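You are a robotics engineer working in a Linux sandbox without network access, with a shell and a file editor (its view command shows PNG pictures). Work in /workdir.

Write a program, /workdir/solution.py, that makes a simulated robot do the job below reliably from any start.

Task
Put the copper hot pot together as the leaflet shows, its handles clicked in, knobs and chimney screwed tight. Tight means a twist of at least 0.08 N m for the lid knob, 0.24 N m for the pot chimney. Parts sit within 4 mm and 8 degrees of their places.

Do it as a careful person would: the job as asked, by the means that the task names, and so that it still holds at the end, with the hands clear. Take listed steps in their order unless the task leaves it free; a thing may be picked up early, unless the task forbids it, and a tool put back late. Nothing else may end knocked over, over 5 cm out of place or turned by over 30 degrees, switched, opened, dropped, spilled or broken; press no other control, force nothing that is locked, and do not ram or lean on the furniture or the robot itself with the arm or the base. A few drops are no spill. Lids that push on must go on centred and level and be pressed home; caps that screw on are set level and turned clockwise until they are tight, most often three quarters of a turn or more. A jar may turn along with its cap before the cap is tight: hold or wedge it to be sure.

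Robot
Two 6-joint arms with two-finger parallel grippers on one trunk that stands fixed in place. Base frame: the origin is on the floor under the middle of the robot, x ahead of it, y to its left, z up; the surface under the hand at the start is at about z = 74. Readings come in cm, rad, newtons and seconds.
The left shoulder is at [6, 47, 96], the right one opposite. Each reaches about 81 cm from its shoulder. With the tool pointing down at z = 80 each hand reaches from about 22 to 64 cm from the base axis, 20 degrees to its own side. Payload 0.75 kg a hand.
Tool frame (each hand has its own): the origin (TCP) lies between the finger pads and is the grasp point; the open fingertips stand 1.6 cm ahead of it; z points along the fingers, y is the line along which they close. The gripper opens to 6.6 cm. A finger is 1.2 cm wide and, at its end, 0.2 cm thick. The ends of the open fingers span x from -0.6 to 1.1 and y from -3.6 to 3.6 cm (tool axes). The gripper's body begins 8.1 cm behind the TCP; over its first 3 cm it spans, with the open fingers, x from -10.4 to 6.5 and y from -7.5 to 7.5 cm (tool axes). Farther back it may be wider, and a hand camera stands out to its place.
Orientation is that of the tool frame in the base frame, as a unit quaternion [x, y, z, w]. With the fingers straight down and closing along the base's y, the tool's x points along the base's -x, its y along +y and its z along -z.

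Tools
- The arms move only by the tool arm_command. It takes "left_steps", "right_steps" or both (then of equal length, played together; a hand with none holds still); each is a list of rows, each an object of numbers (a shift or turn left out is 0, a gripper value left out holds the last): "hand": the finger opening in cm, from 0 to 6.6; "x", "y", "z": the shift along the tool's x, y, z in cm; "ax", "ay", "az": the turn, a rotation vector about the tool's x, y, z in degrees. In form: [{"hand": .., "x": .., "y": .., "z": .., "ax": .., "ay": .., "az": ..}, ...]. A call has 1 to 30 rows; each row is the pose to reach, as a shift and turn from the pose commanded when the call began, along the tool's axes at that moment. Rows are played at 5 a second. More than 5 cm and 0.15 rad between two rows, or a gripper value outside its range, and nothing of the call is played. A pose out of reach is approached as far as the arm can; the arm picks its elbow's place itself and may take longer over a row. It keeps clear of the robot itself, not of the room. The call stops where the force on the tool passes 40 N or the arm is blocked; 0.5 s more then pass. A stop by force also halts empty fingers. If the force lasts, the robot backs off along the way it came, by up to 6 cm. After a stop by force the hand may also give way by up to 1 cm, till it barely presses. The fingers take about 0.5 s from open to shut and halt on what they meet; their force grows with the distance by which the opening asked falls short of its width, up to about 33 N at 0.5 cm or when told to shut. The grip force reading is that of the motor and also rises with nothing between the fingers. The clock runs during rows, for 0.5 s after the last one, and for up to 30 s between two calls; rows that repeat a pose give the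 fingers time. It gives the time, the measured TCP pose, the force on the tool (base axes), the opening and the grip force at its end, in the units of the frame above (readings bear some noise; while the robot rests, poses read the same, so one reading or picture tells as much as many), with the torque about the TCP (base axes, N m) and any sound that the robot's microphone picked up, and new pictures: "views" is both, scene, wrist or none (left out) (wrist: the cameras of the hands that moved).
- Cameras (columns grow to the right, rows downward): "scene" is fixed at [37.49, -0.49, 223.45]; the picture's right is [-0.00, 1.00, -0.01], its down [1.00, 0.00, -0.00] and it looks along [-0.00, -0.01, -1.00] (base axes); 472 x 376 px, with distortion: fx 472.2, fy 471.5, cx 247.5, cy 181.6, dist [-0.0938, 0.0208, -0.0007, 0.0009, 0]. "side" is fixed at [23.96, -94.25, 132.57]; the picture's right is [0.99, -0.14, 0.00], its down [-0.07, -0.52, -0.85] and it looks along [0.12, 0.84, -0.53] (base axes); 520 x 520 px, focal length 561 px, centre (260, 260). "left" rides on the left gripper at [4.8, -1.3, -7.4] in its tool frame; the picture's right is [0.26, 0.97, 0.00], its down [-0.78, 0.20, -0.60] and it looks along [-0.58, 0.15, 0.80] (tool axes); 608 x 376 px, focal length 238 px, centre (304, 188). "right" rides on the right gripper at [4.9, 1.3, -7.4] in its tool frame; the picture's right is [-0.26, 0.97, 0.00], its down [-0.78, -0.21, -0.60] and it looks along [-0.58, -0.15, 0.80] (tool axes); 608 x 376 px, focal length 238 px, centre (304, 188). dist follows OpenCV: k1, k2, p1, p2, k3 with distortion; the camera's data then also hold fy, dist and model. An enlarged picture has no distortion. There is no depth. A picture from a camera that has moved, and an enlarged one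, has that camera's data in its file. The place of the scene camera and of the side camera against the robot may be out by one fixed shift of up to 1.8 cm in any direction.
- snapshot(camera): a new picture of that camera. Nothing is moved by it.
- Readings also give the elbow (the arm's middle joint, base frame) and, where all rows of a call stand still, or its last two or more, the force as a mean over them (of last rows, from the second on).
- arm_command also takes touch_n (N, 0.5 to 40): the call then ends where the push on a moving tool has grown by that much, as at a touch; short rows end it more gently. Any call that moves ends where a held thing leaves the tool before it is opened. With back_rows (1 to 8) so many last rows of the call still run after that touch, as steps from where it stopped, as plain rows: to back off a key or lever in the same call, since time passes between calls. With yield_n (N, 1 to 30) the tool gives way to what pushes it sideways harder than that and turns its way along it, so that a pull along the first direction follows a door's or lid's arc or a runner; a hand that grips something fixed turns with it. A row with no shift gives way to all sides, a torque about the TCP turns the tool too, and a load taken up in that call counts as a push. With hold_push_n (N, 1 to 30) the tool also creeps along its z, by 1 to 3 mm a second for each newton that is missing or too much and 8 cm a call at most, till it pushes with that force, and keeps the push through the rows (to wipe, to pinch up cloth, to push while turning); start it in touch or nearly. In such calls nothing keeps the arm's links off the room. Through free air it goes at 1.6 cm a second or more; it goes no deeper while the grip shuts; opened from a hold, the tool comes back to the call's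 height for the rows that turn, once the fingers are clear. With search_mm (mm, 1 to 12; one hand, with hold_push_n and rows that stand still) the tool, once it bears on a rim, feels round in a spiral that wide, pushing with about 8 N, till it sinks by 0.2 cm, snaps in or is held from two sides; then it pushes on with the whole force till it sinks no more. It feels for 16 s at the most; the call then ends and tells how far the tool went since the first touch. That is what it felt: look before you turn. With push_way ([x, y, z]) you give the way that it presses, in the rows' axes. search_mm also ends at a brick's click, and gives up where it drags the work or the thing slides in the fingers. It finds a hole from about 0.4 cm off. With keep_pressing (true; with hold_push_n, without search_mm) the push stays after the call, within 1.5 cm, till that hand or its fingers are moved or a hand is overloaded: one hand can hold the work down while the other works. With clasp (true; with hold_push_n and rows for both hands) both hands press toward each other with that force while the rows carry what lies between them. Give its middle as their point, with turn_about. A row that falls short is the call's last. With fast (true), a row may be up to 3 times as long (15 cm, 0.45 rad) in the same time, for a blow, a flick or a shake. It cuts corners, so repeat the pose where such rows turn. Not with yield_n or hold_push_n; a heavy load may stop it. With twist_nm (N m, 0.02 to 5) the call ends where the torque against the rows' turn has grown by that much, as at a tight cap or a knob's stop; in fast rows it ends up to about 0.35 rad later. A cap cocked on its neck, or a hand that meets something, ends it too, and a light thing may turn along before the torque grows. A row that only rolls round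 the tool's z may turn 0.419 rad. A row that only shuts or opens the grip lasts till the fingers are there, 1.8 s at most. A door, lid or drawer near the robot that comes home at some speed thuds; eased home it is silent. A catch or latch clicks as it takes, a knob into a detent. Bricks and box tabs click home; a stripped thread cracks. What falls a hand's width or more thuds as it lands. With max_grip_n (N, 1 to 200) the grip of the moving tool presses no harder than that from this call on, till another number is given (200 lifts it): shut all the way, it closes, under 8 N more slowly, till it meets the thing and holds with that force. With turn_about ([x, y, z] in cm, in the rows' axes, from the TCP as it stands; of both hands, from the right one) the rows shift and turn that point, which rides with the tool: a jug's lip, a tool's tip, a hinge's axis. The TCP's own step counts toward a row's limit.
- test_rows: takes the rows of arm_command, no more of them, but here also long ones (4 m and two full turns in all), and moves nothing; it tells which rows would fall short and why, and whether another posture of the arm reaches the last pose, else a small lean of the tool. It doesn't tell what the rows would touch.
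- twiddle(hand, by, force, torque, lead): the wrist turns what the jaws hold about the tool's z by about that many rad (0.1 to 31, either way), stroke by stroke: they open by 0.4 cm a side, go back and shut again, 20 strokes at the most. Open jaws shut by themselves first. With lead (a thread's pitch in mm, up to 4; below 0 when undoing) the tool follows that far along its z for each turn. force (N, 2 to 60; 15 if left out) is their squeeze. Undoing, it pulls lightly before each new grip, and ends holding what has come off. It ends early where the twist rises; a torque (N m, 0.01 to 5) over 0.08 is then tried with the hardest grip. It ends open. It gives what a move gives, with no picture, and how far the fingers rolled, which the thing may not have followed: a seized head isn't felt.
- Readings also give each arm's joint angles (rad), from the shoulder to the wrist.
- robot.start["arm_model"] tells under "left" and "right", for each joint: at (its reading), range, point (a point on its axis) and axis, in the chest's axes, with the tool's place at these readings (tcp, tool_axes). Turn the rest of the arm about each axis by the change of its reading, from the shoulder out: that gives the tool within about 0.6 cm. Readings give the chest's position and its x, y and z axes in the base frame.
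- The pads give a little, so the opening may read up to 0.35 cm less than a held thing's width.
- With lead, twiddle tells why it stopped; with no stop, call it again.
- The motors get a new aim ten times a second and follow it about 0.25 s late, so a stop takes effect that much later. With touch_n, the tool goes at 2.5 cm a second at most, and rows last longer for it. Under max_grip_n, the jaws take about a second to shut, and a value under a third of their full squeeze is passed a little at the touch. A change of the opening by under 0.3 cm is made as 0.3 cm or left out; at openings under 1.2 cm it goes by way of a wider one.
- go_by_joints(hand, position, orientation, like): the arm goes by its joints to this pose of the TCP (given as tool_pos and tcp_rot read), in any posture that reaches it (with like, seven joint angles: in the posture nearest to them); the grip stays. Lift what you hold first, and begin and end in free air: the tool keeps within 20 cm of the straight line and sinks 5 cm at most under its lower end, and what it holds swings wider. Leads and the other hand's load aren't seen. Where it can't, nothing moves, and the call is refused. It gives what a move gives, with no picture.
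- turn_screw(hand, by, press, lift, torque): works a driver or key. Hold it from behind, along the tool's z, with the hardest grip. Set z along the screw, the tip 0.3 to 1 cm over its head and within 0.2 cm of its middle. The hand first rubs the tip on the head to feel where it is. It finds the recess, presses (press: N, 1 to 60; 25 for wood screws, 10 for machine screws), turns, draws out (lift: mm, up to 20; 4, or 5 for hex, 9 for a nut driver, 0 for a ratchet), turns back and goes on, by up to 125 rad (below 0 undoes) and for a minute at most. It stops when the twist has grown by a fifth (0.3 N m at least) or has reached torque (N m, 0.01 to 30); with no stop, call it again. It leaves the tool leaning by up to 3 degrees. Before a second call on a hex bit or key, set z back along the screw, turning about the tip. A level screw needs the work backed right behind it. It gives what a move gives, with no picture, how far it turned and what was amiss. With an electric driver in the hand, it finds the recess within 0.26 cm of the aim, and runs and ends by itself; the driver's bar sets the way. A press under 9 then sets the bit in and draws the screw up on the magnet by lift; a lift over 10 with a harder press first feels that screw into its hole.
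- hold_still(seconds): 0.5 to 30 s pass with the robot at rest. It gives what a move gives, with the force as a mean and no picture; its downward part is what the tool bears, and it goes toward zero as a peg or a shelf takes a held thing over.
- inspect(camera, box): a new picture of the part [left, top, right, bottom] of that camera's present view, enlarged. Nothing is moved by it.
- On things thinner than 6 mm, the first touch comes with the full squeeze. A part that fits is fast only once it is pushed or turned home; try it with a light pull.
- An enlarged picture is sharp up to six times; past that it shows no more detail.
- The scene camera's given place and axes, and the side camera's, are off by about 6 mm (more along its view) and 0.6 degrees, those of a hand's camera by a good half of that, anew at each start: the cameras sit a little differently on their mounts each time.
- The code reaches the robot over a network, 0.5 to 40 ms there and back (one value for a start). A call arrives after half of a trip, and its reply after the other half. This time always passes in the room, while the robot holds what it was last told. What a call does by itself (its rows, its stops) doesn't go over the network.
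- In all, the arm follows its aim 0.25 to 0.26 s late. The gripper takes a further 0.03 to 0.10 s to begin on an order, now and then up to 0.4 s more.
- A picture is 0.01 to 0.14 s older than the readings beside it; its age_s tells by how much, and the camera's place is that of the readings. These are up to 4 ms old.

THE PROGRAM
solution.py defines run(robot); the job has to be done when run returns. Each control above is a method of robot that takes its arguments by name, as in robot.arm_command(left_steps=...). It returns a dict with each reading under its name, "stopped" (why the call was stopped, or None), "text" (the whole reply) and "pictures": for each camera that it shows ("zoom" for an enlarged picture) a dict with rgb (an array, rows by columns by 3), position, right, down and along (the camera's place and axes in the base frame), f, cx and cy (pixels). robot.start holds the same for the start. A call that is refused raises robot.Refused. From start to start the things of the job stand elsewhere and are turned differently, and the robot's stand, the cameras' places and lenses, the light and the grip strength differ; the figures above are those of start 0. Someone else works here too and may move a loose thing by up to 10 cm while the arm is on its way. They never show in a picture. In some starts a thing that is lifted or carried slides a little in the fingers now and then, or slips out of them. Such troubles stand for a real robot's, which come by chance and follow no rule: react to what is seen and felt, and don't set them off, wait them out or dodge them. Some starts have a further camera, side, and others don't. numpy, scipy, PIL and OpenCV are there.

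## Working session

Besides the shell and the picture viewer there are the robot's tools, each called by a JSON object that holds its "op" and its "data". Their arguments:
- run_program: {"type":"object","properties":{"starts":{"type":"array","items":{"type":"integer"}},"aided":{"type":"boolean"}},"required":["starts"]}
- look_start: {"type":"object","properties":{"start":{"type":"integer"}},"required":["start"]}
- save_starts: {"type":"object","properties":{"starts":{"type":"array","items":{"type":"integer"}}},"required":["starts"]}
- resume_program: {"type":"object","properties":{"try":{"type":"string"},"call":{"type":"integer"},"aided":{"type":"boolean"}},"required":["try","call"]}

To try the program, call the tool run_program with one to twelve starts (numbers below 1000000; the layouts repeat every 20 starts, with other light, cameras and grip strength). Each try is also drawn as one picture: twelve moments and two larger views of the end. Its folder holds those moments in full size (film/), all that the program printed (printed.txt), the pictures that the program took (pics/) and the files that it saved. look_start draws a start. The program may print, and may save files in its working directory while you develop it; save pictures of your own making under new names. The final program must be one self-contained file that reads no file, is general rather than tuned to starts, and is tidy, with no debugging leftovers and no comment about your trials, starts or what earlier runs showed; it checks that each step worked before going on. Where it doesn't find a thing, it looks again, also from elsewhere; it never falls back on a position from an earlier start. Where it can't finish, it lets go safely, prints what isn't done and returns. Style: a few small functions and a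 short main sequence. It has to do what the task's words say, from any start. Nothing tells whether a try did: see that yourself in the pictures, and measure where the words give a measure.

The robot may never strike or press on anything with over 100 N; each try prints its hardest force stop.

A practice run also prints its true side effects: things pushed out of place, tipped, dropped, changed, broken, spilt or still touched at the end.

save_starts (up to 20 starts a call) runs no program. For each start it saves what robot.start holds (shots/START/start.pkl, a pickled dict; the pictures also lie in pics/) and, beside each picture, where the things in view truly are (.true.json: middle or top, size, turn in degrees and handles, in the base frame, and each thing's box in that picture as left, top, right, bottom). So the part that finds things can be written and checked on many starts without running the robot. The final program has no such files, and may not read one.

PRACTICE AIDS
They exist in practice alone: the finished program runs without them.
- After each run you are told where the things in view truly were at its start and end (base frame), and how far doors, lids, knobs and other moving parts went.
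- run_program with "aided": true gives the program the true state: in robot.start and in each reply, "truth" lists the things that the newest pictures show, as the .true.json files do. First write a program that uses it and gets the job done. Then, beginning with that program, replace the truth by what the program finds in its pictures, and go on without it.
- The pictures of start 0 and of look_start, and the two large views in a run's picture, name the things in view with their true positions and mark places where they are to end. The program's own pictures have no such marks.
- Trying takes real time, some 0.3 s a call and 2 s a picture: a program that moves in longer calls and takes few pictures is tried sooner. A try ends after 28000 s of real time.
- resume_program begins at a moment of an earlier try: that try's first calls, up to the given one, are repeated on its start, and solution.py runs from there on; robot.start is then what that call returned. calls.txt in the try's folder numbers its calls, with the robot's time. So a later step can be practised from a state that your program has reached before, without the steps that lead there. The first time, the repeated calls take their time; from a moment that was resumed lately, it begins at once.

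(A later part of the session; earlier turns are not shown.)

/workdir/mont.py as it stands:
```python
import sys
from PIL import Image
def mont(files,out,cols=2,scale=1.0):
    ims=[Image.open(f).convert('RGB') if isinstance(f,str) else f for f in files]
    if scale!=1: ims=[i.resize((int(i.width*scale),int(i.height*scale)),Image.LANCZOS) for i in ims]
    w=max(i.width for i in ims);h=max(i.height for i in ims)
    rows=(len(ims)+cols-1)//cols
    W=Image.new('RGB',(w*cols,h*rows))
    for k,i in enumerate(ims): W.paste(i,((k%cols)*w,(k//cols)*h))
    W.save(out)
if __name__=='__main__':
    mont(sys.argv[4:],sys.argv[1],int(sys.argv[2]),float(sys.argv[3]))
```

```bash
cd /workdir; cat dev/h_moves.py dev/i_steps.py dev/z_main.py dev/hooks.py dev/log.py dev/see.py dev/b.sh
```

```text
# ---------------------------------------------------------------- taking, carrying and letting go

IN_GRIP, SLIDE = (.08, .03, .08, .5, .7, .5), (.35, .02, .35, .5, 6, .5)


def look(world, arm, *sought):
    """Fits all things to a new picture of a hand's camera; the sought ones may have been pushed, or have slid in the grip."""
    view = world.hand_view(arm)
    for thing in sought:
        world.reconsider(view, thing, *((SLIDE, arm.pose @ PAD) if thing.carrier is arm else (flat(.8, 4),)))
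    return world.refine(view, world.things, [(thing, world.family(thing), 1000) for thing in sought])


def travel(world, arm, goal, speed=20., **options):
    arm.follow(way_over(world, arm, goal), speed, **options)


def park(world, arm):
    """Takes a hand back over the robot's stand, out of the way and out of the scene camera's sight."""
    side = np.sign(arm.shoulder[1])
    goal = hand_pose((11, 27 * side, 105), -90 * side)
    if norm(arm.pose[:3, 3] - goal[:3, 3]) > 5:
        travel(world, arm, goal, 30., rest=0, hand=6.6)


def take(world, arm, thing, hold):
    """Grips a thing."""
    part = PARTS[thing.kind]
    travel(world, arm, thing.pose @ hold @ BACK, hand=6.6)
    if look(world, arm, thing).get(thing, 0) < .15:
        raise Mishap(f"the {thing.kind} is not where it was")
    arm.reach(thing.pose @ hold @ at(z=-2.2), within=.2, tries=2)
    look(world, arm)
    arm.reach(thing.pose @ hold @ at(z=-2.2), within=.15, tries=2, hand=opening(thing.kind))
    if arm.reach(thing.pose @ hold, speed=4., within=.12, tries=3) > .35:
        raise Mishap(f"the fingers do not get round the {thing.kind}")
    arm.grip(0, rest=5)
    if not -.45 < arm.gap - part.width < .3:
        raise Mishap(f"the fingers closed to {arm.gap:.2f} cm on the {thing.kind}")
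    off = inv(arm.pose) @ thing.pose @ hold
    centred = pose(off[:3, 3] * (1, 0, 1), turn_of(off) * (0, 1, 0))
    world.hand_over(thing, arm, arm.pose @ centred @ inv(hold), IN_GRIP, arm.pose @ PAD)


def let_go(world, arm, thing, carrier, T):
    """Opens the fingers and draws them back; the thing is then at T."""
    arm.play((arm.q - arm.lag(arm.q[None], 0, (0, 0, 0))[0])[None], 1)
    arm.grip(min(6.6, PARTS[thing.kind].width + 1), rest=3)
    arm.load = 0.
    world.hand_over(thing, carrier, T, (.15, .15, .1, .7, .7, 1.5))
    arm.move(arm.pose @ BACK, speed=8.)
    arm.grip(6.6)


def tool_for(thing, T):
    """The tool's pose that brings a held thing to T."""
    return T @ inv(thing.local)


def upright(T, z):
    return at(*T[:2, 3], z, yaw_of(T))


def put_down(world, arm, thing, goal):
    arm.reach(tool_for(thing, goal @ at(z=.5)), within=.25, tries=2)
    arm.move(tool_for(thing, goal @ at(z=-.2)), speed=2.)
    let_go(world, arm, thing, None, upright(thing.pose, goal[2, 3]))
    look(world, arm, thing)


# ---------------------------------------------------------------- first looks

def calibrate(world, arm):
    """Learns how a hand and its camera really stand, from its fingers and from the tray on its side."""
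    tray = min(world.all("tray"), key=lambda t: abs(t.pose[1, 3] - arm.shoulder[1]))
    travel(world, arm, hand_pose((tray.pose[0, 3] - 14, tray.pose[1, 3], 96)), hand=6.6)
    view = world.hand_view(arm)
    world.refine(view, [arm.fingers], [(arm.fingers, [arm.fingers], 600)], (6, 4, 3))
    world.refine(view, world.things, [(tray, world.things, 5000)])
    travel(world, arm, hand_pose((tray.pose[0, 3] - 4, tray.pose[1, 3], 93), 90 * np.sign(arm.shoulder[1])))
    world.refine(world.hand_view(arm), [arm.fingers] + world.things, [(tray, world.things, 1500)])


def find_door(world):
    """From above the pot looks the same both ways round; a look under its bowl tells where the door is."""
    pot = world.pot
    tries = [(arm, turn, pot.pose @ at(yaw=turn) @ hand_pose((0, -20, 14), 90)) for arm in world.arms for turn in (0, 180)]
    arm, turn, goal = min(tries, key=lambda one: one[0].strain(one[2][None])[0])
    park(world, world.left if arm is world.right else world.right)
    travel(world, arm, goal)
    if turn:
        world.flip(pot)
    view = world.hand_view(arm)
    if world.refine(view, world.things, [(pot, [pot], 3000)]).get(pot, 0) < .2:
        raise Mishap("the pot is not where it was")
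    marks = view.outline(pot.shape, pot.pose, [view.solid(pot.shape, pot.pose)], 1.)
    rails = marks[(marks[:, 0, 2] < 1.2) & (abs(marks[:, 0, 0]) < 2.7) & (abs(marks[:, 1, 1] - marks[:, 0, 1]) > .049)]
    if view.agreement(rails, np.array([pot.pose @ at(yaw=yaw) for yaw in span(2, .5)])).max() < 0:
        world.flip(pot)


# ---------------------------------------------------------------- the pot's place

def work_place(world):
    """A place between the trays, near the table's front, that both arms reach."""
    rims = np.vstack([apply(tray.pose, tray.shape.cloud) for tray in world.all("tray")])
    places = lattice([max(world.front + 9.5, 31.5)], span(20, .25), [TABLE])
    room = norm(places[:, None, :2] - rims[:, :2], axis=2).min(1)
    left, right = [norm(places[:, :2] - arm.shoulder[:2], axis=1) for arm in world.arms]
    return places[np.argmin(abs(left - right - 8) + 20 * np.maximum(12.6 - room, 0))]


def move_pot(world, yaw):
    """Brings the pot to the work place and turns it to a yaw, in as many grips as that takes."""
    pot, place = world.pot, work_place(world)
    for _ in range(4):
        if norm(pot.pose[:2, 3] - place[:2]) < 1.5 and abs(wrap(yaw_of(pot.pose) - yaw)) < 6:
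            return
        short = np.arange(-180, 180, 15)
        goals = np.array([at(*place, yaw + one) for one in short])
        plans = {arm: choose(world, arm, pot, goals, 4 * (short != 0) + abs(short) / 45) for arm in world.arms}
        arm = min(plans, key=lambda arm: plans[arm][0])
        _, hold, goal = plans[arm]
        park(world, world.left if arm is world.right else world.right)
        take(world, arm, pot, hold)
        slide_pot(world, arm, goal)


def slide_pot(world, arm, goal):
    """Slides the gripped pot to a pose. It is too heavy to lift, and it lags behind the fingers as they turn."""
    pot = world.pot
    for _ in range(3):
        end = goal @ inv(upright(pot.pose, TABLE)) @ arm.pose
        if arm.strain(end[None])[0] > 25:
            break
        way = (end - arm.pose)[:3, 3]
        arm.follow(arm.line(arm.q, arm.postures(end[None])[0][0], 24), 5., push=3 * way / max(norm(way), 3) + (0, 0, 2))
        world.hand_over(pot, arm, upright(pot.pose, TABLE), (.2, .2, .1, .7, .7, 2))
        view = world.hand_view(arm)
        world.scan_yaw(view, pot, 45)
        world.refine(view, world.family(pot), [(pot, world.family(pot), 1500)])
        if norm(pot.pose[:2, 3] - goal[:2, 3]) < .8 and abs(yaw_of(inv(goal) @ pot.pose)) < 4:
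            break
    let_go(world, arm, pot, None, upright(pot.pose, TABLE))
    look(world, arm, pot)


# ---------------------------------------------------------------- putting parts in

# Where a part is tried next when it has met a rim, in steps of a millimetre.
PECKS = .1 * np.array([(0, 0), (0, 0), (0, .7), (0, -.7), (.8, 0), (-.8, 0), (0, 1.4), (0, -1.4), (1.2, 1.2), (-1.2, -1.2), (1.2, -1.2), (-1.2, 1.2)])
DOOR_TO_LEFT = 186


def cut_corner(world, arm, divider):
    """Looks at a divider's face: above 0 if its cut corner is on the side where it is thought to be."""
    tries = [divider.pose @ hand_pose((0, -4 * side, 11), 90 * side) for side in (1, -1)]
    travel(world, arm, min(tries, key=lambda T: arm.strain(T[None])[0]), hand=6.6)
    view = world.hand_view(arm)
    world.reconsider(view, divider, flat(.8, 4))
    world.refine(view, world.things, [(divider, [divider], 1000)])
    side = np.sign(apply(inv(divider.pose), view.camera[:3, 3])[1])
    spots = lattice([.9, 1.2, 1.5, 1.8], [.4 * side], [.2, .4, .6])
    uv = view.project(apply(divider.pose, np.r_[spots, spots * (-1, 1, 1)])).astype(np.float32)
    free, held = cv2.remap(tints(view).sum(0), uv[None], None, cv2.INTER_LINEAR).reshape(2, -1).mean(1)
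    mark('cut', score=free - held)
    return free - held


def lower_in(world, arm, thing, base, seat):
    """Brings a held part over its seat and lowers it; where it meets a rim, it is lifted and tried again."""
    depth, foot = PARTS[thing.kind].depth, lambda: thing.local[:3, 3]
    goal = lambda z, shift=(0, 0): tool_for(thing, base.pose @ seat @ at(*shift, z))
    height = lambda: (inv(base.pose @ seat) @ thing.pose)[2, 3]
    clear = (.3, 0) if thing.kind == "divider" else (0, 0)
    travel(world, arm, goal(depth + (3.5 if thing.kind == "divider" else 1.5), clear))
    look(world, arm, world.pot, thing)
    arm.reach(goal(depth + .8, clear), foot(), .15, 6., 2)
    look(world, arm, thing)
    for shift in PECKS:
        arm.reach(goal(depth + .3, shift), foot(), .06, 4., 3)
        look(world, arm)
        if norm((inv(base.pose @ seat) @ thing.pose)[:2, 3] - shift) > .07:
            arm.reach(goal(depth + .3, shift), foot(), .06, 4., 2)
        arm.move(goal(max(depth - .7, -.1), shift), speed=2.)
        mark('peck', height=height(), depth=depth, off=(inv(base.pose @ seat) @ thing.pose)[:2, 3])
        if height() < depth - .35:
            break
    else:
        raise Mishap(f"the {thing.kind} does not go in")
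    arm.move(goal(-.2), speed=4.)
    look(world, arm, thing)
    mark('down', height=height(), off=(inv(base.pose @ seat) @ thing.pose)[:2, 3])
    return height()


def slide_in(world, arm, pan, pot, seat):
    """Slides the ash pan in at the door, nose down so that its handle clears the tray's rim."""
    nose = at(0, 8)
    goal = lambda back, rise, dip: tool_for(pan, pot.pose @ seat @ at(0, -back, rise) @ nose @ pose(turn=(-dip, 0, 0)) @ inv(nose))
    travel(world, arm, goal(17.5, 1.5, 2))
    look(world, arm, pot, pan)
    for back, rise, dip in ((13.5, .9, 3), (11.2, .3, 4)):
        arm.reach(goal(back, rise, dip), apply(pan.local, (0, 8, 0)), .12, 5., 3)
        look(world, arm, pan)
    for back, rise, dip in ((8, .2, 3.5), (4, .15, 2.5), (1.2, .15, 2), (0, .1, .8)):
        arm.move(goal(back, rise, dip), speed=3.)
        look(world, arm, pan)
        mark('slid', off=(inv(pot.pose @ seat) @ pan.pose)[:3, 3])
    arm.move(goal(-.5, -.1, 0), speed=2.)
    look(world, arm, pan)
    mark('slid', off=(inv(pot.pose @ seat) @ pan.pose)[:3, 3])


def press_home(world, arm, handle, pot, seat):
    for force in (6, 12, 18, 24):
        reply = arm.move(tool_for(handle, pot.pose @ seat @ at(z=-.1)), speed=2., rest=4, push=(0, 0, -force))
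        look(world, arm, handle)
        mark('press', force=force, off=(inv(pot.pose @ seat) @ handle.pose)[:3, 3])
        if "click" in reply["text"]:
            break


def screw(world, arm, thing):
    torque, force = {"knob": (.13, 15), "chimney": (.35, 25)}[thing.kind]
    for _ in range(2):
        reply = arm.call("twiddle", hand=arm.side, by=9., force=force, torque=torque, lead=1.5)
        arm.aim, arm.aim_q = arm.chain(arm.q)[0][0], arm.q
        look(world, arm)
        break


def free_seats(world, kind):
    """The seats for a kind of part that are still empty, each as (what it is on, where)."""
    pot = world.pot
    seats = {"pan": [(pot, at(0, -3.59, .4))], "grate": [(pot, at(z=8.38))], "charcoal": [(pot, at(z=8.81))],
             "divider": [(pot, at(yaw=yaw) @ at(6.55, 0, 5.95)) for yaw in (45, 135, 225, 315)],
             "handle": [(pot, at(x, 0, 9.6, 90)) for x in (11.43, -11.43)],
             "lid": [(pot, at(z=11.48, yaw=yaw)) for yaw in (0, 180)],
             "knob": [(lid, at(0, -6.46, 1.5)) for lid in world.all("lid")], "chimney": [(pot, at(z=13.03))],
             "pipe": [(world.all("chimney")[0], at(z=6.33))], "cap": [(world.all("pipe")[0], at(z=4.23))]}[kind]
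    taken = [apply(thing.pose, PARTS[kind].point) for thing in world.all(kind) if thing.placed]
    return [(base, seat) for base, seat in seats if all(norm(apply(base.pose @ seat, PARTS[kind].point) - p) > 3 for p in taken)]


def best_seat(world, arm, thing):
    """The cost, grip and seat that suit an arm best."""
    kind, plans = thing.kind, []
    turns = {"pan": [0], "divider": [0], "lid": [0], "handle": [0, 180]}.get(kind, ROUND)
    for base, seat in free_seats(world, kind):
        goals = np.array([base.pose @ seat @ at(yaw=turn) for turn in turns])
        cost, hold, goal = choose(world, arm, thing, goals, pitches=[0] if kind in ("knob", "chimney") else PITCHES)
        plans.append((cost, hold, base, inv(base.pose) @ goal))
    return min(plans, key=lambda plan: plan[0])


def install(world, kind):
    thing = min((t for t in world.all(kind) if not t.placed), key=lambda t: t.pose[0, 3])
    arm, other = sorted(world.arms, key=lambda arm: norm(thing.pose[:2, 3] - arm.shoulder[:2]))
    if kind == "divider" and cut_corner(world, arm, thing) < 0:
        world.flip(thing)
    cost, hold, base, seat = best_seat(world, arm, thing)
    mark('plan', kind=kind, cost=cost)
    if kind == "pan" and cost > 20:
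        _, hold, goal = choose(world, arm, thing, at(*thing.pose[:3, 3], yaw_of(world.pot.pose))[None])
        take(world, arm, thing, hold)
        arm.move(at(z=4.5) @ arm.pose, speed=8.)
        arm.move(tool_for(thing, goal @ at(z=4.5)))
        look(world, arm, thing)
        put_down(world, arm, thing, goal)
        cost, hold, base, seat = best_seat(world, arm, thing)
    elif cost > 3 and kind in ("divider", "handle", "lid", "knob"):
        out = apply(base.pose @ seat, PARTS[kind].point)[:2] - world.pot.pose[:2, 3]
        home = arm.shoulder[:2] - world.pot.pose[:2, 3]
        turn = wrap(np.degrees(np.arctan2(home[1], home[0]) - np.arctan2(out[1], out[0])))
        move_pot(world, yaw_of(world.pot.pose) + turn - (45 * np.sign(turn) if kind == "divider" else 0))
        cost, hold, base, seat = best_seat(world, arm, thing)
        mark('plan', kind=kind, cost=cost)
    park(world, other)
    take(world, arm, thing, hold)
    (slide_in if kind == "pan" else lower_in)(world, arm, thing, base, seat)
    if kind == "handle":
        press_home(world, arm, thing, base, seat)
    if kind in ("knob", "chimney"):
        world.hand_over(thing, base, thing.pose, (.05, .05, .3, 1, 1, 1))
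        screw(world, arm, thing)
    let_go(world, arm, thing, base, base.pose @ seat)
    look(world, arm, thing)
    mark('placed', kind=kind, off=(inv(base.pose @ seat) @ thing.pose)[:3, 3], turn=turn_of(inv(base.pose @ seat) @ thing.pose))
    thing.placed = True


ORDER = ["pan", "grate", "charcoal"] + ["divider"] * 4 + ["handle"] * 2 + ["lid"] * 2 + ["knob"] * 2 + ["chimney", "pipe", "cap"]


def prepare(robot):
    world = World(robot)
    for arm in world.arms:
        side = np.sign(arm.shoulder[1])
        arm.swing_to(hand_pose((11, 27 * side, 105), -90 * side))
    survey(world)
    for thing in world.things:
        world.blur(thing, flat(.08, .7))
    for arm in world.arms:
        calibrate(world, arm)
    find_door(world)
    move_pot(world, DOOR_TO_LEFT)
    return world


def run(robot):
    world = resumed(robot) or prepare(robot)
    for k, kind in enumerate(ORDER):
        if k >= sum(t.placed for t in world.things):
            checkpoint(world, k)
            install(world, kind)
    for arm in world.arms:
        park(world, arm)


# ================================================================ DEV HOOKS
import pickle as _pk, time as _tm, traceback as _tb, sys as _sys, io as _io
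np.set_printoptions(precision=2, suppress=True, linewidth=170)
cv2.setNumThreads(1)
LOG = []
NCALL = [0]
def mark(tag, **k):
    LOG.append(dict(name='mark', tag=tag, n=NCALL[0], **k))
class Spy:
    def __init__(s, robot):
        s._r = robot; s.start = robot.start; s.Refused = robot.Refused; s.last = r = robot.start; s.key = r['t'], [r['left_tool_pos'], r['right_tool_pos']]
        LOG.append(dict(name='start', tag='', reply=_pack(robot.start), n=0))
    def __getattr__(s, name):
        def f(**k):
            who = []; fr = _sys._getframe(1)
            while fr and fr.f_code.co_name != 'run':
                who.append(fr.f_code.co_name); fr = fr.f_back
            r = getattr(s._r, name)(**k); NCALL[0] += 1; s.last = r
            if 't' in r and 'left_tool_pos' in r: s.key = r['t'], [r['left_tool_pos'], r['right_tool_pos']]
            LOG.append(dict(name=name, tag='', args=k, reply=_pack(r), n=NCALL[0], wall=_tm.time(), cpu=_tm.process_time(), who=who[::-1]))
            return r
        return f
def _pack(r):
    r = dict(r)
    if r.get('pictures'):
        r['pictures'] = {c: {**p, 'rgb': None} for c, p in r['pictures'].items()}
    return r
class _P(_pk.Pickler):
    def persistent_id(s, o):
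        if isinstance(o, Spy): return 'robot'
        if isinstance(o, type) and o.__name__ in ('World', 'Arm', 'Thing', 'Shape'): return 'class ' + o.__name__
        if isinstance(o, Shape):
            for k, v in SHAPES.items():
                if v is o: return 'shape ' + k
            return 'none'
def _dumps(world):
    b = _io.BytesIO(); _P(b).dump(world); return b.getvalue()
def _loads(data, robot):
    class U(_pk.Unpickler):
        def persistent_load(s, k):
            return robot if k == 'robot' else None if k == 'none' else globals()[k[6:]] if k[:5] == 'class' else SHAPES[k[6:]]
    return U(_io.BytesIO(data)).load()
def checkpoint(world, name):
    world.robot.hold_still(seconds=.5); mark('checkpoint', label=name)
    open(f'world_{name}.pkl', 'wb').write(_pk.dumps((_dumps(world), world.robot.start['pictures']['scene'] if not hasattr(world, '_scene') else world._scene, NCALL[0], *world.robot.key)))
def resumed(robot):
    import glob
    if robot.start['t'] < 1: return None
    for path in sorted(glob.glob('/workdir/runs/*/world_*.pkl'))[::-1]:
        key = _pk.load(open(path, 'rb'))[3:]
        if key and abs(key[0] - robot.start['t']) < .6 and np.allclose(key[1], [robot.start['left_tool_pos'], robot.start['right_tool_pos']], atol=.1):
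            return restore(robot, path)
    raise RuntimeError('no checkpoint')
def restore(robot, path):
    data, scene, n = _pk.load(open(path, 'rb'))[:3]; world = _loads(data, robot); world._scene = scene; NCALL[0] = n
    robot.start = dict(robot.start); robot.start['pictures'] = {**(robot.start.get('pictures') or {}), 'scene': scene}
    return world
_refine = World.refine
def _logged_refine(world, view, things, sought=(), reaches=(6, 3, 3)):
    before = [t.pose for t in world.things]; arms = [a.pose for a in world.arms]
    out = _refine(world, view, things, sought, reaches)
    mark('refine', camera=view.camera, side=getattr(view.eye.carrier, 'side', 'scene'), before=before, arms0=arms, arms=[a.pose for a in world.arms], gaps=[a.gap for a in world.arms],
         things=[(t.kind, t.pose, getattr(t.carrier, 'side', getattr(t.carrier, 'kind', None)), out.get(t)) for t in world.things], sought=[s[0].kind for s in sought],
         fingers=[v for t, v in out.items() if t.kind == 'fingers'])
    return out
World.refine = _logged_refine
_follow = Arm.follow
def _logged_follow(arm, path, speed, *a, **k):
    goal = arm.true_chain(path[-1])[0][0]; start = arm.pose
    try:
        return _follow(arm, path, speed, *a, **k)
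    finally:
        mark('follow', side=arm.side, start=start, goal=goal, got=arm.pose, q=arm.q, want=path[-1], load=arm.load)
Arm.follow = _logged_follow
_run = run
def run(robot):
    try:
        _run(Spy(robot))
    except BaseException:
        print(_tb.format_exc()[-700:])
    finally:
        _pk.dump(LOG, open('log.pkl', 'wb'))
"""python3 dev/log.py RUN first last : one line per call"""
import sys
sys.path.insert(0,'/workdir/dev')
from util import *
def f(a,n=2): return ' '.join(f'%.{n}f'%x for x in np.atleast_1d(a))
def truths(r): return [truth_pose(t)+(t['tilt'],) for t in r.get('truth') or [] if t['name'] in NAMES]
def show(run,a=0,b=1e9,L=None):
    L=L or load(run); last=None
    for l in L[1:]:
        if l['name']!='mark': last=l
        if not a<=l['n']<=b: continue
        if l['name']!='mark':
            r=l['reply']; k=l['args']; side=k.get('hand') or ('left' if 'left_steps' in k else 'right')
            s=f"{l['n']} {'/'.join([w for w in l['who'] if w not in('follow','_logged_follow','play','call','picture','hand_view','move','look')][-2:])}"
            if l['name'] in('snapshot','inspect'): print(l['n'],'PIC',end=' '); continue
            s+=f" t{r['t']:.0f} {side[0]} F {f(r[side+'_ft_force'],0)} Tz {r[side+'_torque'][2]:.2f} gap {r[side+'_finger_gap']:.2f}/{r[side+'_finger_force']:.0f}"
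            if r['stopped']: s+=' STOP '+r['stopped'][:90]
            extra=[x for x in r['text'].splitlines() if not x.startswith(('t:','left_','right_','chest','truth')) and x.strip() and x!=r['stopped']]
            print('\n'+s,' | '.join(extra)[:200] if l['name']!='arm_command' or 'sound' in r['text'] or 'hear' in r['text'] else '',end=' ')
        elif l['tag']=='follow':
            print('z %.2f miss'%l['got'][2,3],f(10*gap_between(l['goal'],l['got'])[:3],1),end=' ')
        elif l['tag']=='refine':
            if l['side']=='scene': continue
            k=l['side']=='right'; D=gap_between(l['arms0'][k],l['arms'][k]); s='%.1fmm %.1fd'%(10*norm(D[:3]),np.degrees(norm(D[3:])))
            for (kind,T,c,ag),B in zip(l['things'],l['before']):
                if ag is not None and (kind=='pot' or c in('left','right') or norm(T[:2,3]-l['arms'][k][:2,3])<3.2 or kind in l['sought']) and kind!='tray':
                    s+=f' | {kind[:4]}{"*" if c in("left","right") else ""} {ag:.2f} d%.1f'%(10*norm((inv(l['arms0'][k])@B)[:3,3]-(inv(l['arms'][k])@T)[:3,3]))
                    tt=[(n,G,ti) for n,G,ti in truths(last['reply']) if n==kind]
                    if tt:
                        n,G,ti=min(tt,key=lambda o:norm(o[1][:3,3]-T[:3,3])); s+=' e(%s) tilt %.1f/%s'%(f(10*(T[:3,3]-G[:3,3]),0),tilt_of(T),ti)+(' yaw %.0f'%wrap(yaw_of(T)-yaw_of(G),180 if kind=='handle' else 360) if kind in('pot','pan','divider','handle','lid') else '')
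            print(s,end=' ')
        else: print('['+' '.join(f'{k} '*(k not in('tag','kind'))+(f(v) if isinstance(v,(float,np.floating,np.ndarray)) else str(v)) for k,v in l.items() if k not in('name','n'))+']',end=' ')
    print()
if __name__=='__main__': show(sys.argv[1],*map(int,sys.argv[2:]))
"""python3 dev/see.py RUN cols scale call... : pictures with the fitted outlines (-call: plain)"""
import sys
sys.path.insert(0,'/workdir/dev')
from util import *
def view_of(L,n):
    l=[l for l in L if l['n']==n and l['name'] in('snapshot','inspect')][0]; p=list(l['reply']['pictures'].values())[0]
    m=[m for m in L if m['n']==n and m['tag']=='refine']; m=m[-1] if m else None
    return View(p,Thing('camera',m['camera'] if m else camera_of(p))),m
if __name__=='__main__':
    ims=[]; run=None
    for a in sys.argv[3:]:
        if '_' in a: run=a; L=load(run); continue
        crop=None
        if ':' in a: a,crop=a.split(':'); crop=list(map(int,crop.split(',')))
        n=int(a); v,m=view_of(L,abs(n)); sc=float(sys.argv[2]); th=[]
        if m and n>0:
            th=[(SHAPES[k],T) for k,T,c,ag in m['things']]
            if m['side']!='scene': k=int(m['side']=='right'); th.append((Shape(*finger_pieces(m['gaps'][k])),m['arms'][k]))
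        im=overlay(v,th,sc,spacing=5,text=f'{run} {n}')
        ims.append(im.crop([int(c*sc) for c in crop]) if crop else im)
    mont(ims,'/workdir/pics/m.png',int(sys.argv[1]),1)
cd /workdir; python3 dev/build.py $(cd dev; ls [a-o]_*.py | sed 's/.py$//') ${1:-z_main} hooks && python3 -c "import solution"
```

```bash
cd /workdir; cat dev/util.py dev/fake.py; ls runs | tail -20; python3 dev/log.py 013_start12 250 266
```

```text
import os
os.environ['OMP_NUM_THREADS']='1'; os.environ['OPENBLAS_NUM_THREADS']='1'
import sys,pickle,json,glob,time
sys.path[:0]=['/workdir/dev','/workdir']
for _p in sorted(glob.glob('/workdir/dev/[a-o]_*.py')): exec(compile(open(_p).read(),_p,'exec'))
cv2.setNumThreads(1)
from PIL import Image, ImageDraw
from mont import mont
np.set_printoptions(precision=2,suppress=True,linewidth=170)
def overlay(v,things,scale=2,occ=(),spacing=3,text='',gamma=.7,colour=(0,255,255)):
    """things, occ: lists of (shape, T)"""
    im=cv2.resize((255*(v.rgb/255.)**gamma).astype(np.uint8),None,fx=scale,fy=scale,interpolation=cv2.INTER_CUBIC)
    solids=[v.solid(*a) for a in list(things)+list(occ)]
    for sh,T in things:
        m=v.outline(sh,T,solids,spacing)
        for u in v.project(apply(T,m[:,0])): cv2.circle(im,tuple(np.round(((u+.5)*scale-.5)*16).astype(int)),int(5*scale),colour,-1,cv2.LINE_AA,4)
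    cv2.putText(im,str(text),(4,16),0,.5,(255,255,0),1)
    return Image.fromarray(im)
NAMES={'copper hot pot':'pot','ash pan':'pan','fire grate':'grate','charcoal stick':'charcoal','broth divider':'divider','half lid':'lid','draught pipe':'pipe','damper cap':'cap','loop handle':'handle','lid knob':'knob','pot chimney':'chimney'}
def truth_pose(t):
    n=NAMES[t['name']]; T=at(*t['centre'][:2],t['foot_top_z'][0],t['yaw'])
    if n=='lid': T=T@at(0,5.02)
    if n=='handle': T=T@at(yaw=90)
    return n,T
def truth_things(s):
    seen={}
    for f in glob.glob(f'/workdir/shots/{s%20}/pics/*.true.json'):
        for t in json.load(open(f))['things']: seen[t['name'],tuple(t['centre'])]=t
    return [truth_pose(seen[k]) for k in sorted(seen)]
class Lazy(dict):
    def __getitem__(s,k):
        if k=='rgb' and s.get('rgb') is None: return np.array(Image.open(s['file']).convert('RGB'))
        return dict.__getitem__(s,k)
def load(run):
    L=pickle.load(open(f'/workdir/runs/{run}/log.pkl','rb'))
    files=sorted(glob.glob(f'/workdir/runs/{run}/pics/*.png'),key=lambda f:int(os.path.basename(f).split('_')[0]))
    need=[(l,c) for l in L[1:] for c in (l.get('reply',{}).get('pictures') or {})]
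    later=files[len(files)-len(need):]
    for (l,c),f in zip(need,later):
        p=l['reply']['pictures'][c]=Lazy(l['reply']['pictures'][c],file=f)
        if p.get('rgb') is not None and p['rgb'].ndim<3: p['rgb']=cv2.imdecode(p['rgb'],1)
    P=L[0]['reply'].get('pictures') or {}
    for c in P: P[c]=Lazy(P[c],file=f'/workdir/runs/{run}/pics/000_{c}.png',rgb=None)
    return L
class Stub:
    def __init__(s,start): s.start=start
"""Kinematic smoke test: python3 dev/fake.py 0 1 2 (uses solution.py as built, no vision, no contact)."""
import os
os.environ['OMP_NUM_THREADS']='1'; os.environ['OPENBLAS_NUM_THREADS']='1'
import pickle,sys,time,numpy as np
sys.path[:0]=['/workdir','/workdir/dev']
import solution as S
import util as U
class Fake:
    class Refused(Exception): pass
    def __init__(s,n):
        s.n=n; s.start=pickle.load(open(f'/workdir/shots/{n}/start.pkl','rb')); s.A={h:S.Arm(s,h) for h in('left','right')}; s.r=dict(s.start); s.t=0; s.worst={}; s.calls=0
    def put(s,h,T):
        a=s.A[h]; q,m=a.solve(T[None],a.q); a.q=q[0]; a.aim=T
        if m[0]>.05 or (abs(q[0,3:])>3.05).any() or q[0,4]>2.19: print('  LIMIT',h,q[0],m)
        s.r[h+'_tool_pos']=T[:3,3]; s.r[h+'_tcp_rot']=S.Rotation.from_matrix(T[:3,:3]).as_quat(); s.r[h+'_joint angles']=np.insert(q[0],2,0)
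    def go_by_joints(s,hand,position,orientation,like):
        s.A[hand].q=np.array(like)[S.JOINTS]; s.put(hand,S.frame_of(S.Rotation.from_quat(orientation).as_matrix().T,position)); s.t+=2; return dict(s.r)
    def arm_command(s,**k):
        s.calls+=1
        for h in s.A:
            T0=P=s.A[h].aim
            for r in k.get(h+'_steps',[]):
                T=T0@S.pose([r.get(a,0) for a in 'xyz'],[r.get('a'+a,0) for a in 'xyz']); g=S.gap_between(P,T); P=T; s.t+=.2
                assert S.norm(g[:3])<5 and (S.norm(g[3:])<.15 or S.norm(g[:3])<1e-6 and S.norm(g[3:])<.419),g
                s.put(h,T)
                if 'hand' in r:
                    near=getattr(s,'taken',None)
                    s.r[h+'_finger_gap']=r['hand'] if r['hand']>0 else S.PARTS[near.kind].width
        s.t+=.5
        return dict(s.r)
    def twiddle(s,**k): return dict(s.r,text='the twist rose')
def survey(w):
    o=pickle.load(open(f'/tmp/world{w.robot._r.n}.pkl','rb')); tt=U.truth_things(w.robot._r.n); w.robot._r.world=w; w.front=o.front
    for t in o.things:
        T=t.pose; c=[T for n,T in tt if n==t.kind]
        if t.kind in('pot','divider'): T=S.at(*T[:3,3],S.yaw_of(min(c,key=lambda C:S.norm(C[:2,3]-T[:2,3]))))
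        w.add(S.Thing(t.kind,S.upright(T,S.TABLE if t.kind in('pot','tray') else S.TRAY)),S.flat(.1,1))
    w.pot=w.all('pot')[0]
class V:
    def __getattr__(s,k): return lambda *a,**k: np.ones((9,2,3))
if __name__=='__main__':
    import __main__; __main__.World,__main__.Thing,__main__.Arm,__main__.Shape=S.World,S.Thing,S.Arm,S.Shape
    S.survey=survey; S.World.refine=lambda w,v,things,*a,**k:{t:1. for t in things}; S.World.hand_view=lambda w,a:V()
    S.Arm.lag=lambda a,q,way,push:0*q; S.checkpoint=lambda *a:None; S.cut_corner=lambda *a:1.; S.World.reconsider=S.World.scan_yaw=lambda *a:None
    import builtins
    U.World,U.Thing,U.Arm,U.Shape
    sys.modules['builtins'].__dict__.update(World=S.World,Thing=S.Thing,Arm=S.Arm,Shape=S.Shape)
    sys.modules['util'].__dict__.update(World=S.World,Thing=S.Thing,Arm=S.Arm,Shape=S.Shape)
    _take,_choose=S.take,S.choose
    def take(w,a,t,hold,*r,**k):
        print(f'{a.side[0]}:{t.kind[:3]}/%.0f'%(180-S.tilt_of(hold)),end=' '); w.robot._r.taken=t; return _take(w,a,t,hold,*r,**k)
    S.take=take
    for n in map(int,sys.argv[1:]):
        f=Fake(n); t0=time.time(); print(n,end=' '); S.LOG.clear()
        try: S._run(S.Spy(f))
        except S.Mishap as e: print('MISHAP',e)
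        print('t %.0f calls %d cpu %.0f'%(f.t,f.calls,time.time()-t0),flush=True)
010_start11
010_start12
010_start13
010_start14
010_start15
010_start16
010_start17
010_start18
010_start19
011_start0
011_start10
011_start16
011_start3
012_start0
012_start10
012_start16
013_start1
013_start12
013_start19
013_start4

250 let_go/grip t382 r F 2 3 -4 Tz 0.01 gap 6.59/0  251 PIC 0.1mm 0.1d | pot 0.74 d0.3 e(3 3 1) tilt 0.4/0 yaw 0 | divi 0.79 d0.5 e(4 2 1) tilt 0.1/0 yaw -1 | divi 0.53 d0.2 e(4 4 1) tilt 0.3/0 yaw -1 | divi 0.69 d1.3 e(6 -1 -9) tilt 0.4/5 yaw 180 [placed divider off -0.00 0.13 0.01 turn -0.06 0.01 -0.23] 
252 checkpoint t384 r F 5 5 -3 Tz -0.02 gap 6.59/0  [checkpoint label 7] [plan handle cost 0.28] 
253 park/travel t386 r F 3 7 4 Tz 0.01 gap 6.59/0  z 105.00 miss 3.7 3.9 -0.0 
254 take/travel t390 l F -9 0 3 Tz -0.06 gap 6.59/0  z 84.76 miss -2.4 -1.4 3.2 255 PIC 0.9mm 0.2d | hand 0.60 d1.6 e(4 5 -0) tilt 0.0/0 yaw 0 | hand 0.70 d1.1 e(4 4 -0) tilt 0.0/0 yaw -0 
256 take/reach t391 l F -8 1 3 Tz -0.02 gap 6.59/0  z 82.58 miss 0.7 -0.3 -0.8 257 PIC 0.3mm 0.1d | hand 0.71 d0.2 e(4 4 -0) tilt 0.0/0 yaw -0 
258 take/reach t393 l F -0 -1 -8 Tz -0.02 gap 2.59/0  z 82.60 miss 0.3 0.0 -0.7 
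259 take/reach t394 l F -6 2 3 Tz 0.04 gap 2.59/0  z 80.39 miss -1.9 1.1 -0.9 
260 take/reach t395 l F -4 0 -0 Tz 0.09 gap 2.59/0  z 80.49 miss 0.1 -0.4 0.1 
261 take/grip t398 l F -1 1 -0 Tz 0.03 gap 0.68/21  
262 lower_in/travel t401 l F 7 29 7 Tz -0.20 gap 0.70/21  z 93.44 miss 44.8 40.5 7.0 263 PIC 0.3mm 0.1d | pot -0.02 d0.7 e(43 99 1) tilt 0.4/0 yaw -12 | hand 0.01 d0.3 e(90 291 -155) tilt 0.0/68 yaw 25 | hand* 0.08 d0.0 e(-6 -11 -26) tilt 2.7/68 yaw 0 
264 lower_in/reach t404 l F -8 12 0 Tz -0.02 gap 0.68/21 left joints allow a turn about the tool's z of: [3.491, -2.618] | heard: thud, thud, thud z 92.16 miss -1.2 -0.7 1.2 265 PIC 0.2mm 0.0d | pot 0.04 d0.2 e(43 99 1) tilt 0.4/0 yaw -12 | hand* 0.11 d0.1 e(-9 -14 -32) tilt 0.3/76 yaw -11 
266 lower_in/reach t406 l F 1 -2 3 Tz 0.05 gap 0.68/21  z 91.50 miss -1.6 0.2 -0.5 
```

```bash
cd /workdir; python3 dev/see.py 2 1.3 013_start12 255 -257 263 -265; ls runs/013_start12 runs/013_start12/film; sed -n 258,266p runs/013_start12/calls.txt | cut -c1-400
```

```text
runs/013_start12:
calls.txt
film
film.png
log.pkl
pics
printed.txt
solution.py
world_0.pkl
world_1.pkl
world_2.pkl
world_3.pkl
world_4.pkl
world_5.pkl
world_6.pkl
world_7.pkl
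world_8.pkl

runs/013_start12/film:
00_0s.png
01_48s.png
02_66s.png
03_89s.png
04_115s.png
05_136s.png
06_173s.png
07_204s.png
08_254s.png
09_317s.png
10_372s.png
11_439s.png
258 392.7 s arm_command
259 394.3 s arm_command
260 395.4 s arm_command
261 397.7 s arm_command
262 400.9 s arm_command
263 400.9 s snapshot
264 404.2 s arm_command
265 404.3 s snapshot
266 406.0 s arm_command
```

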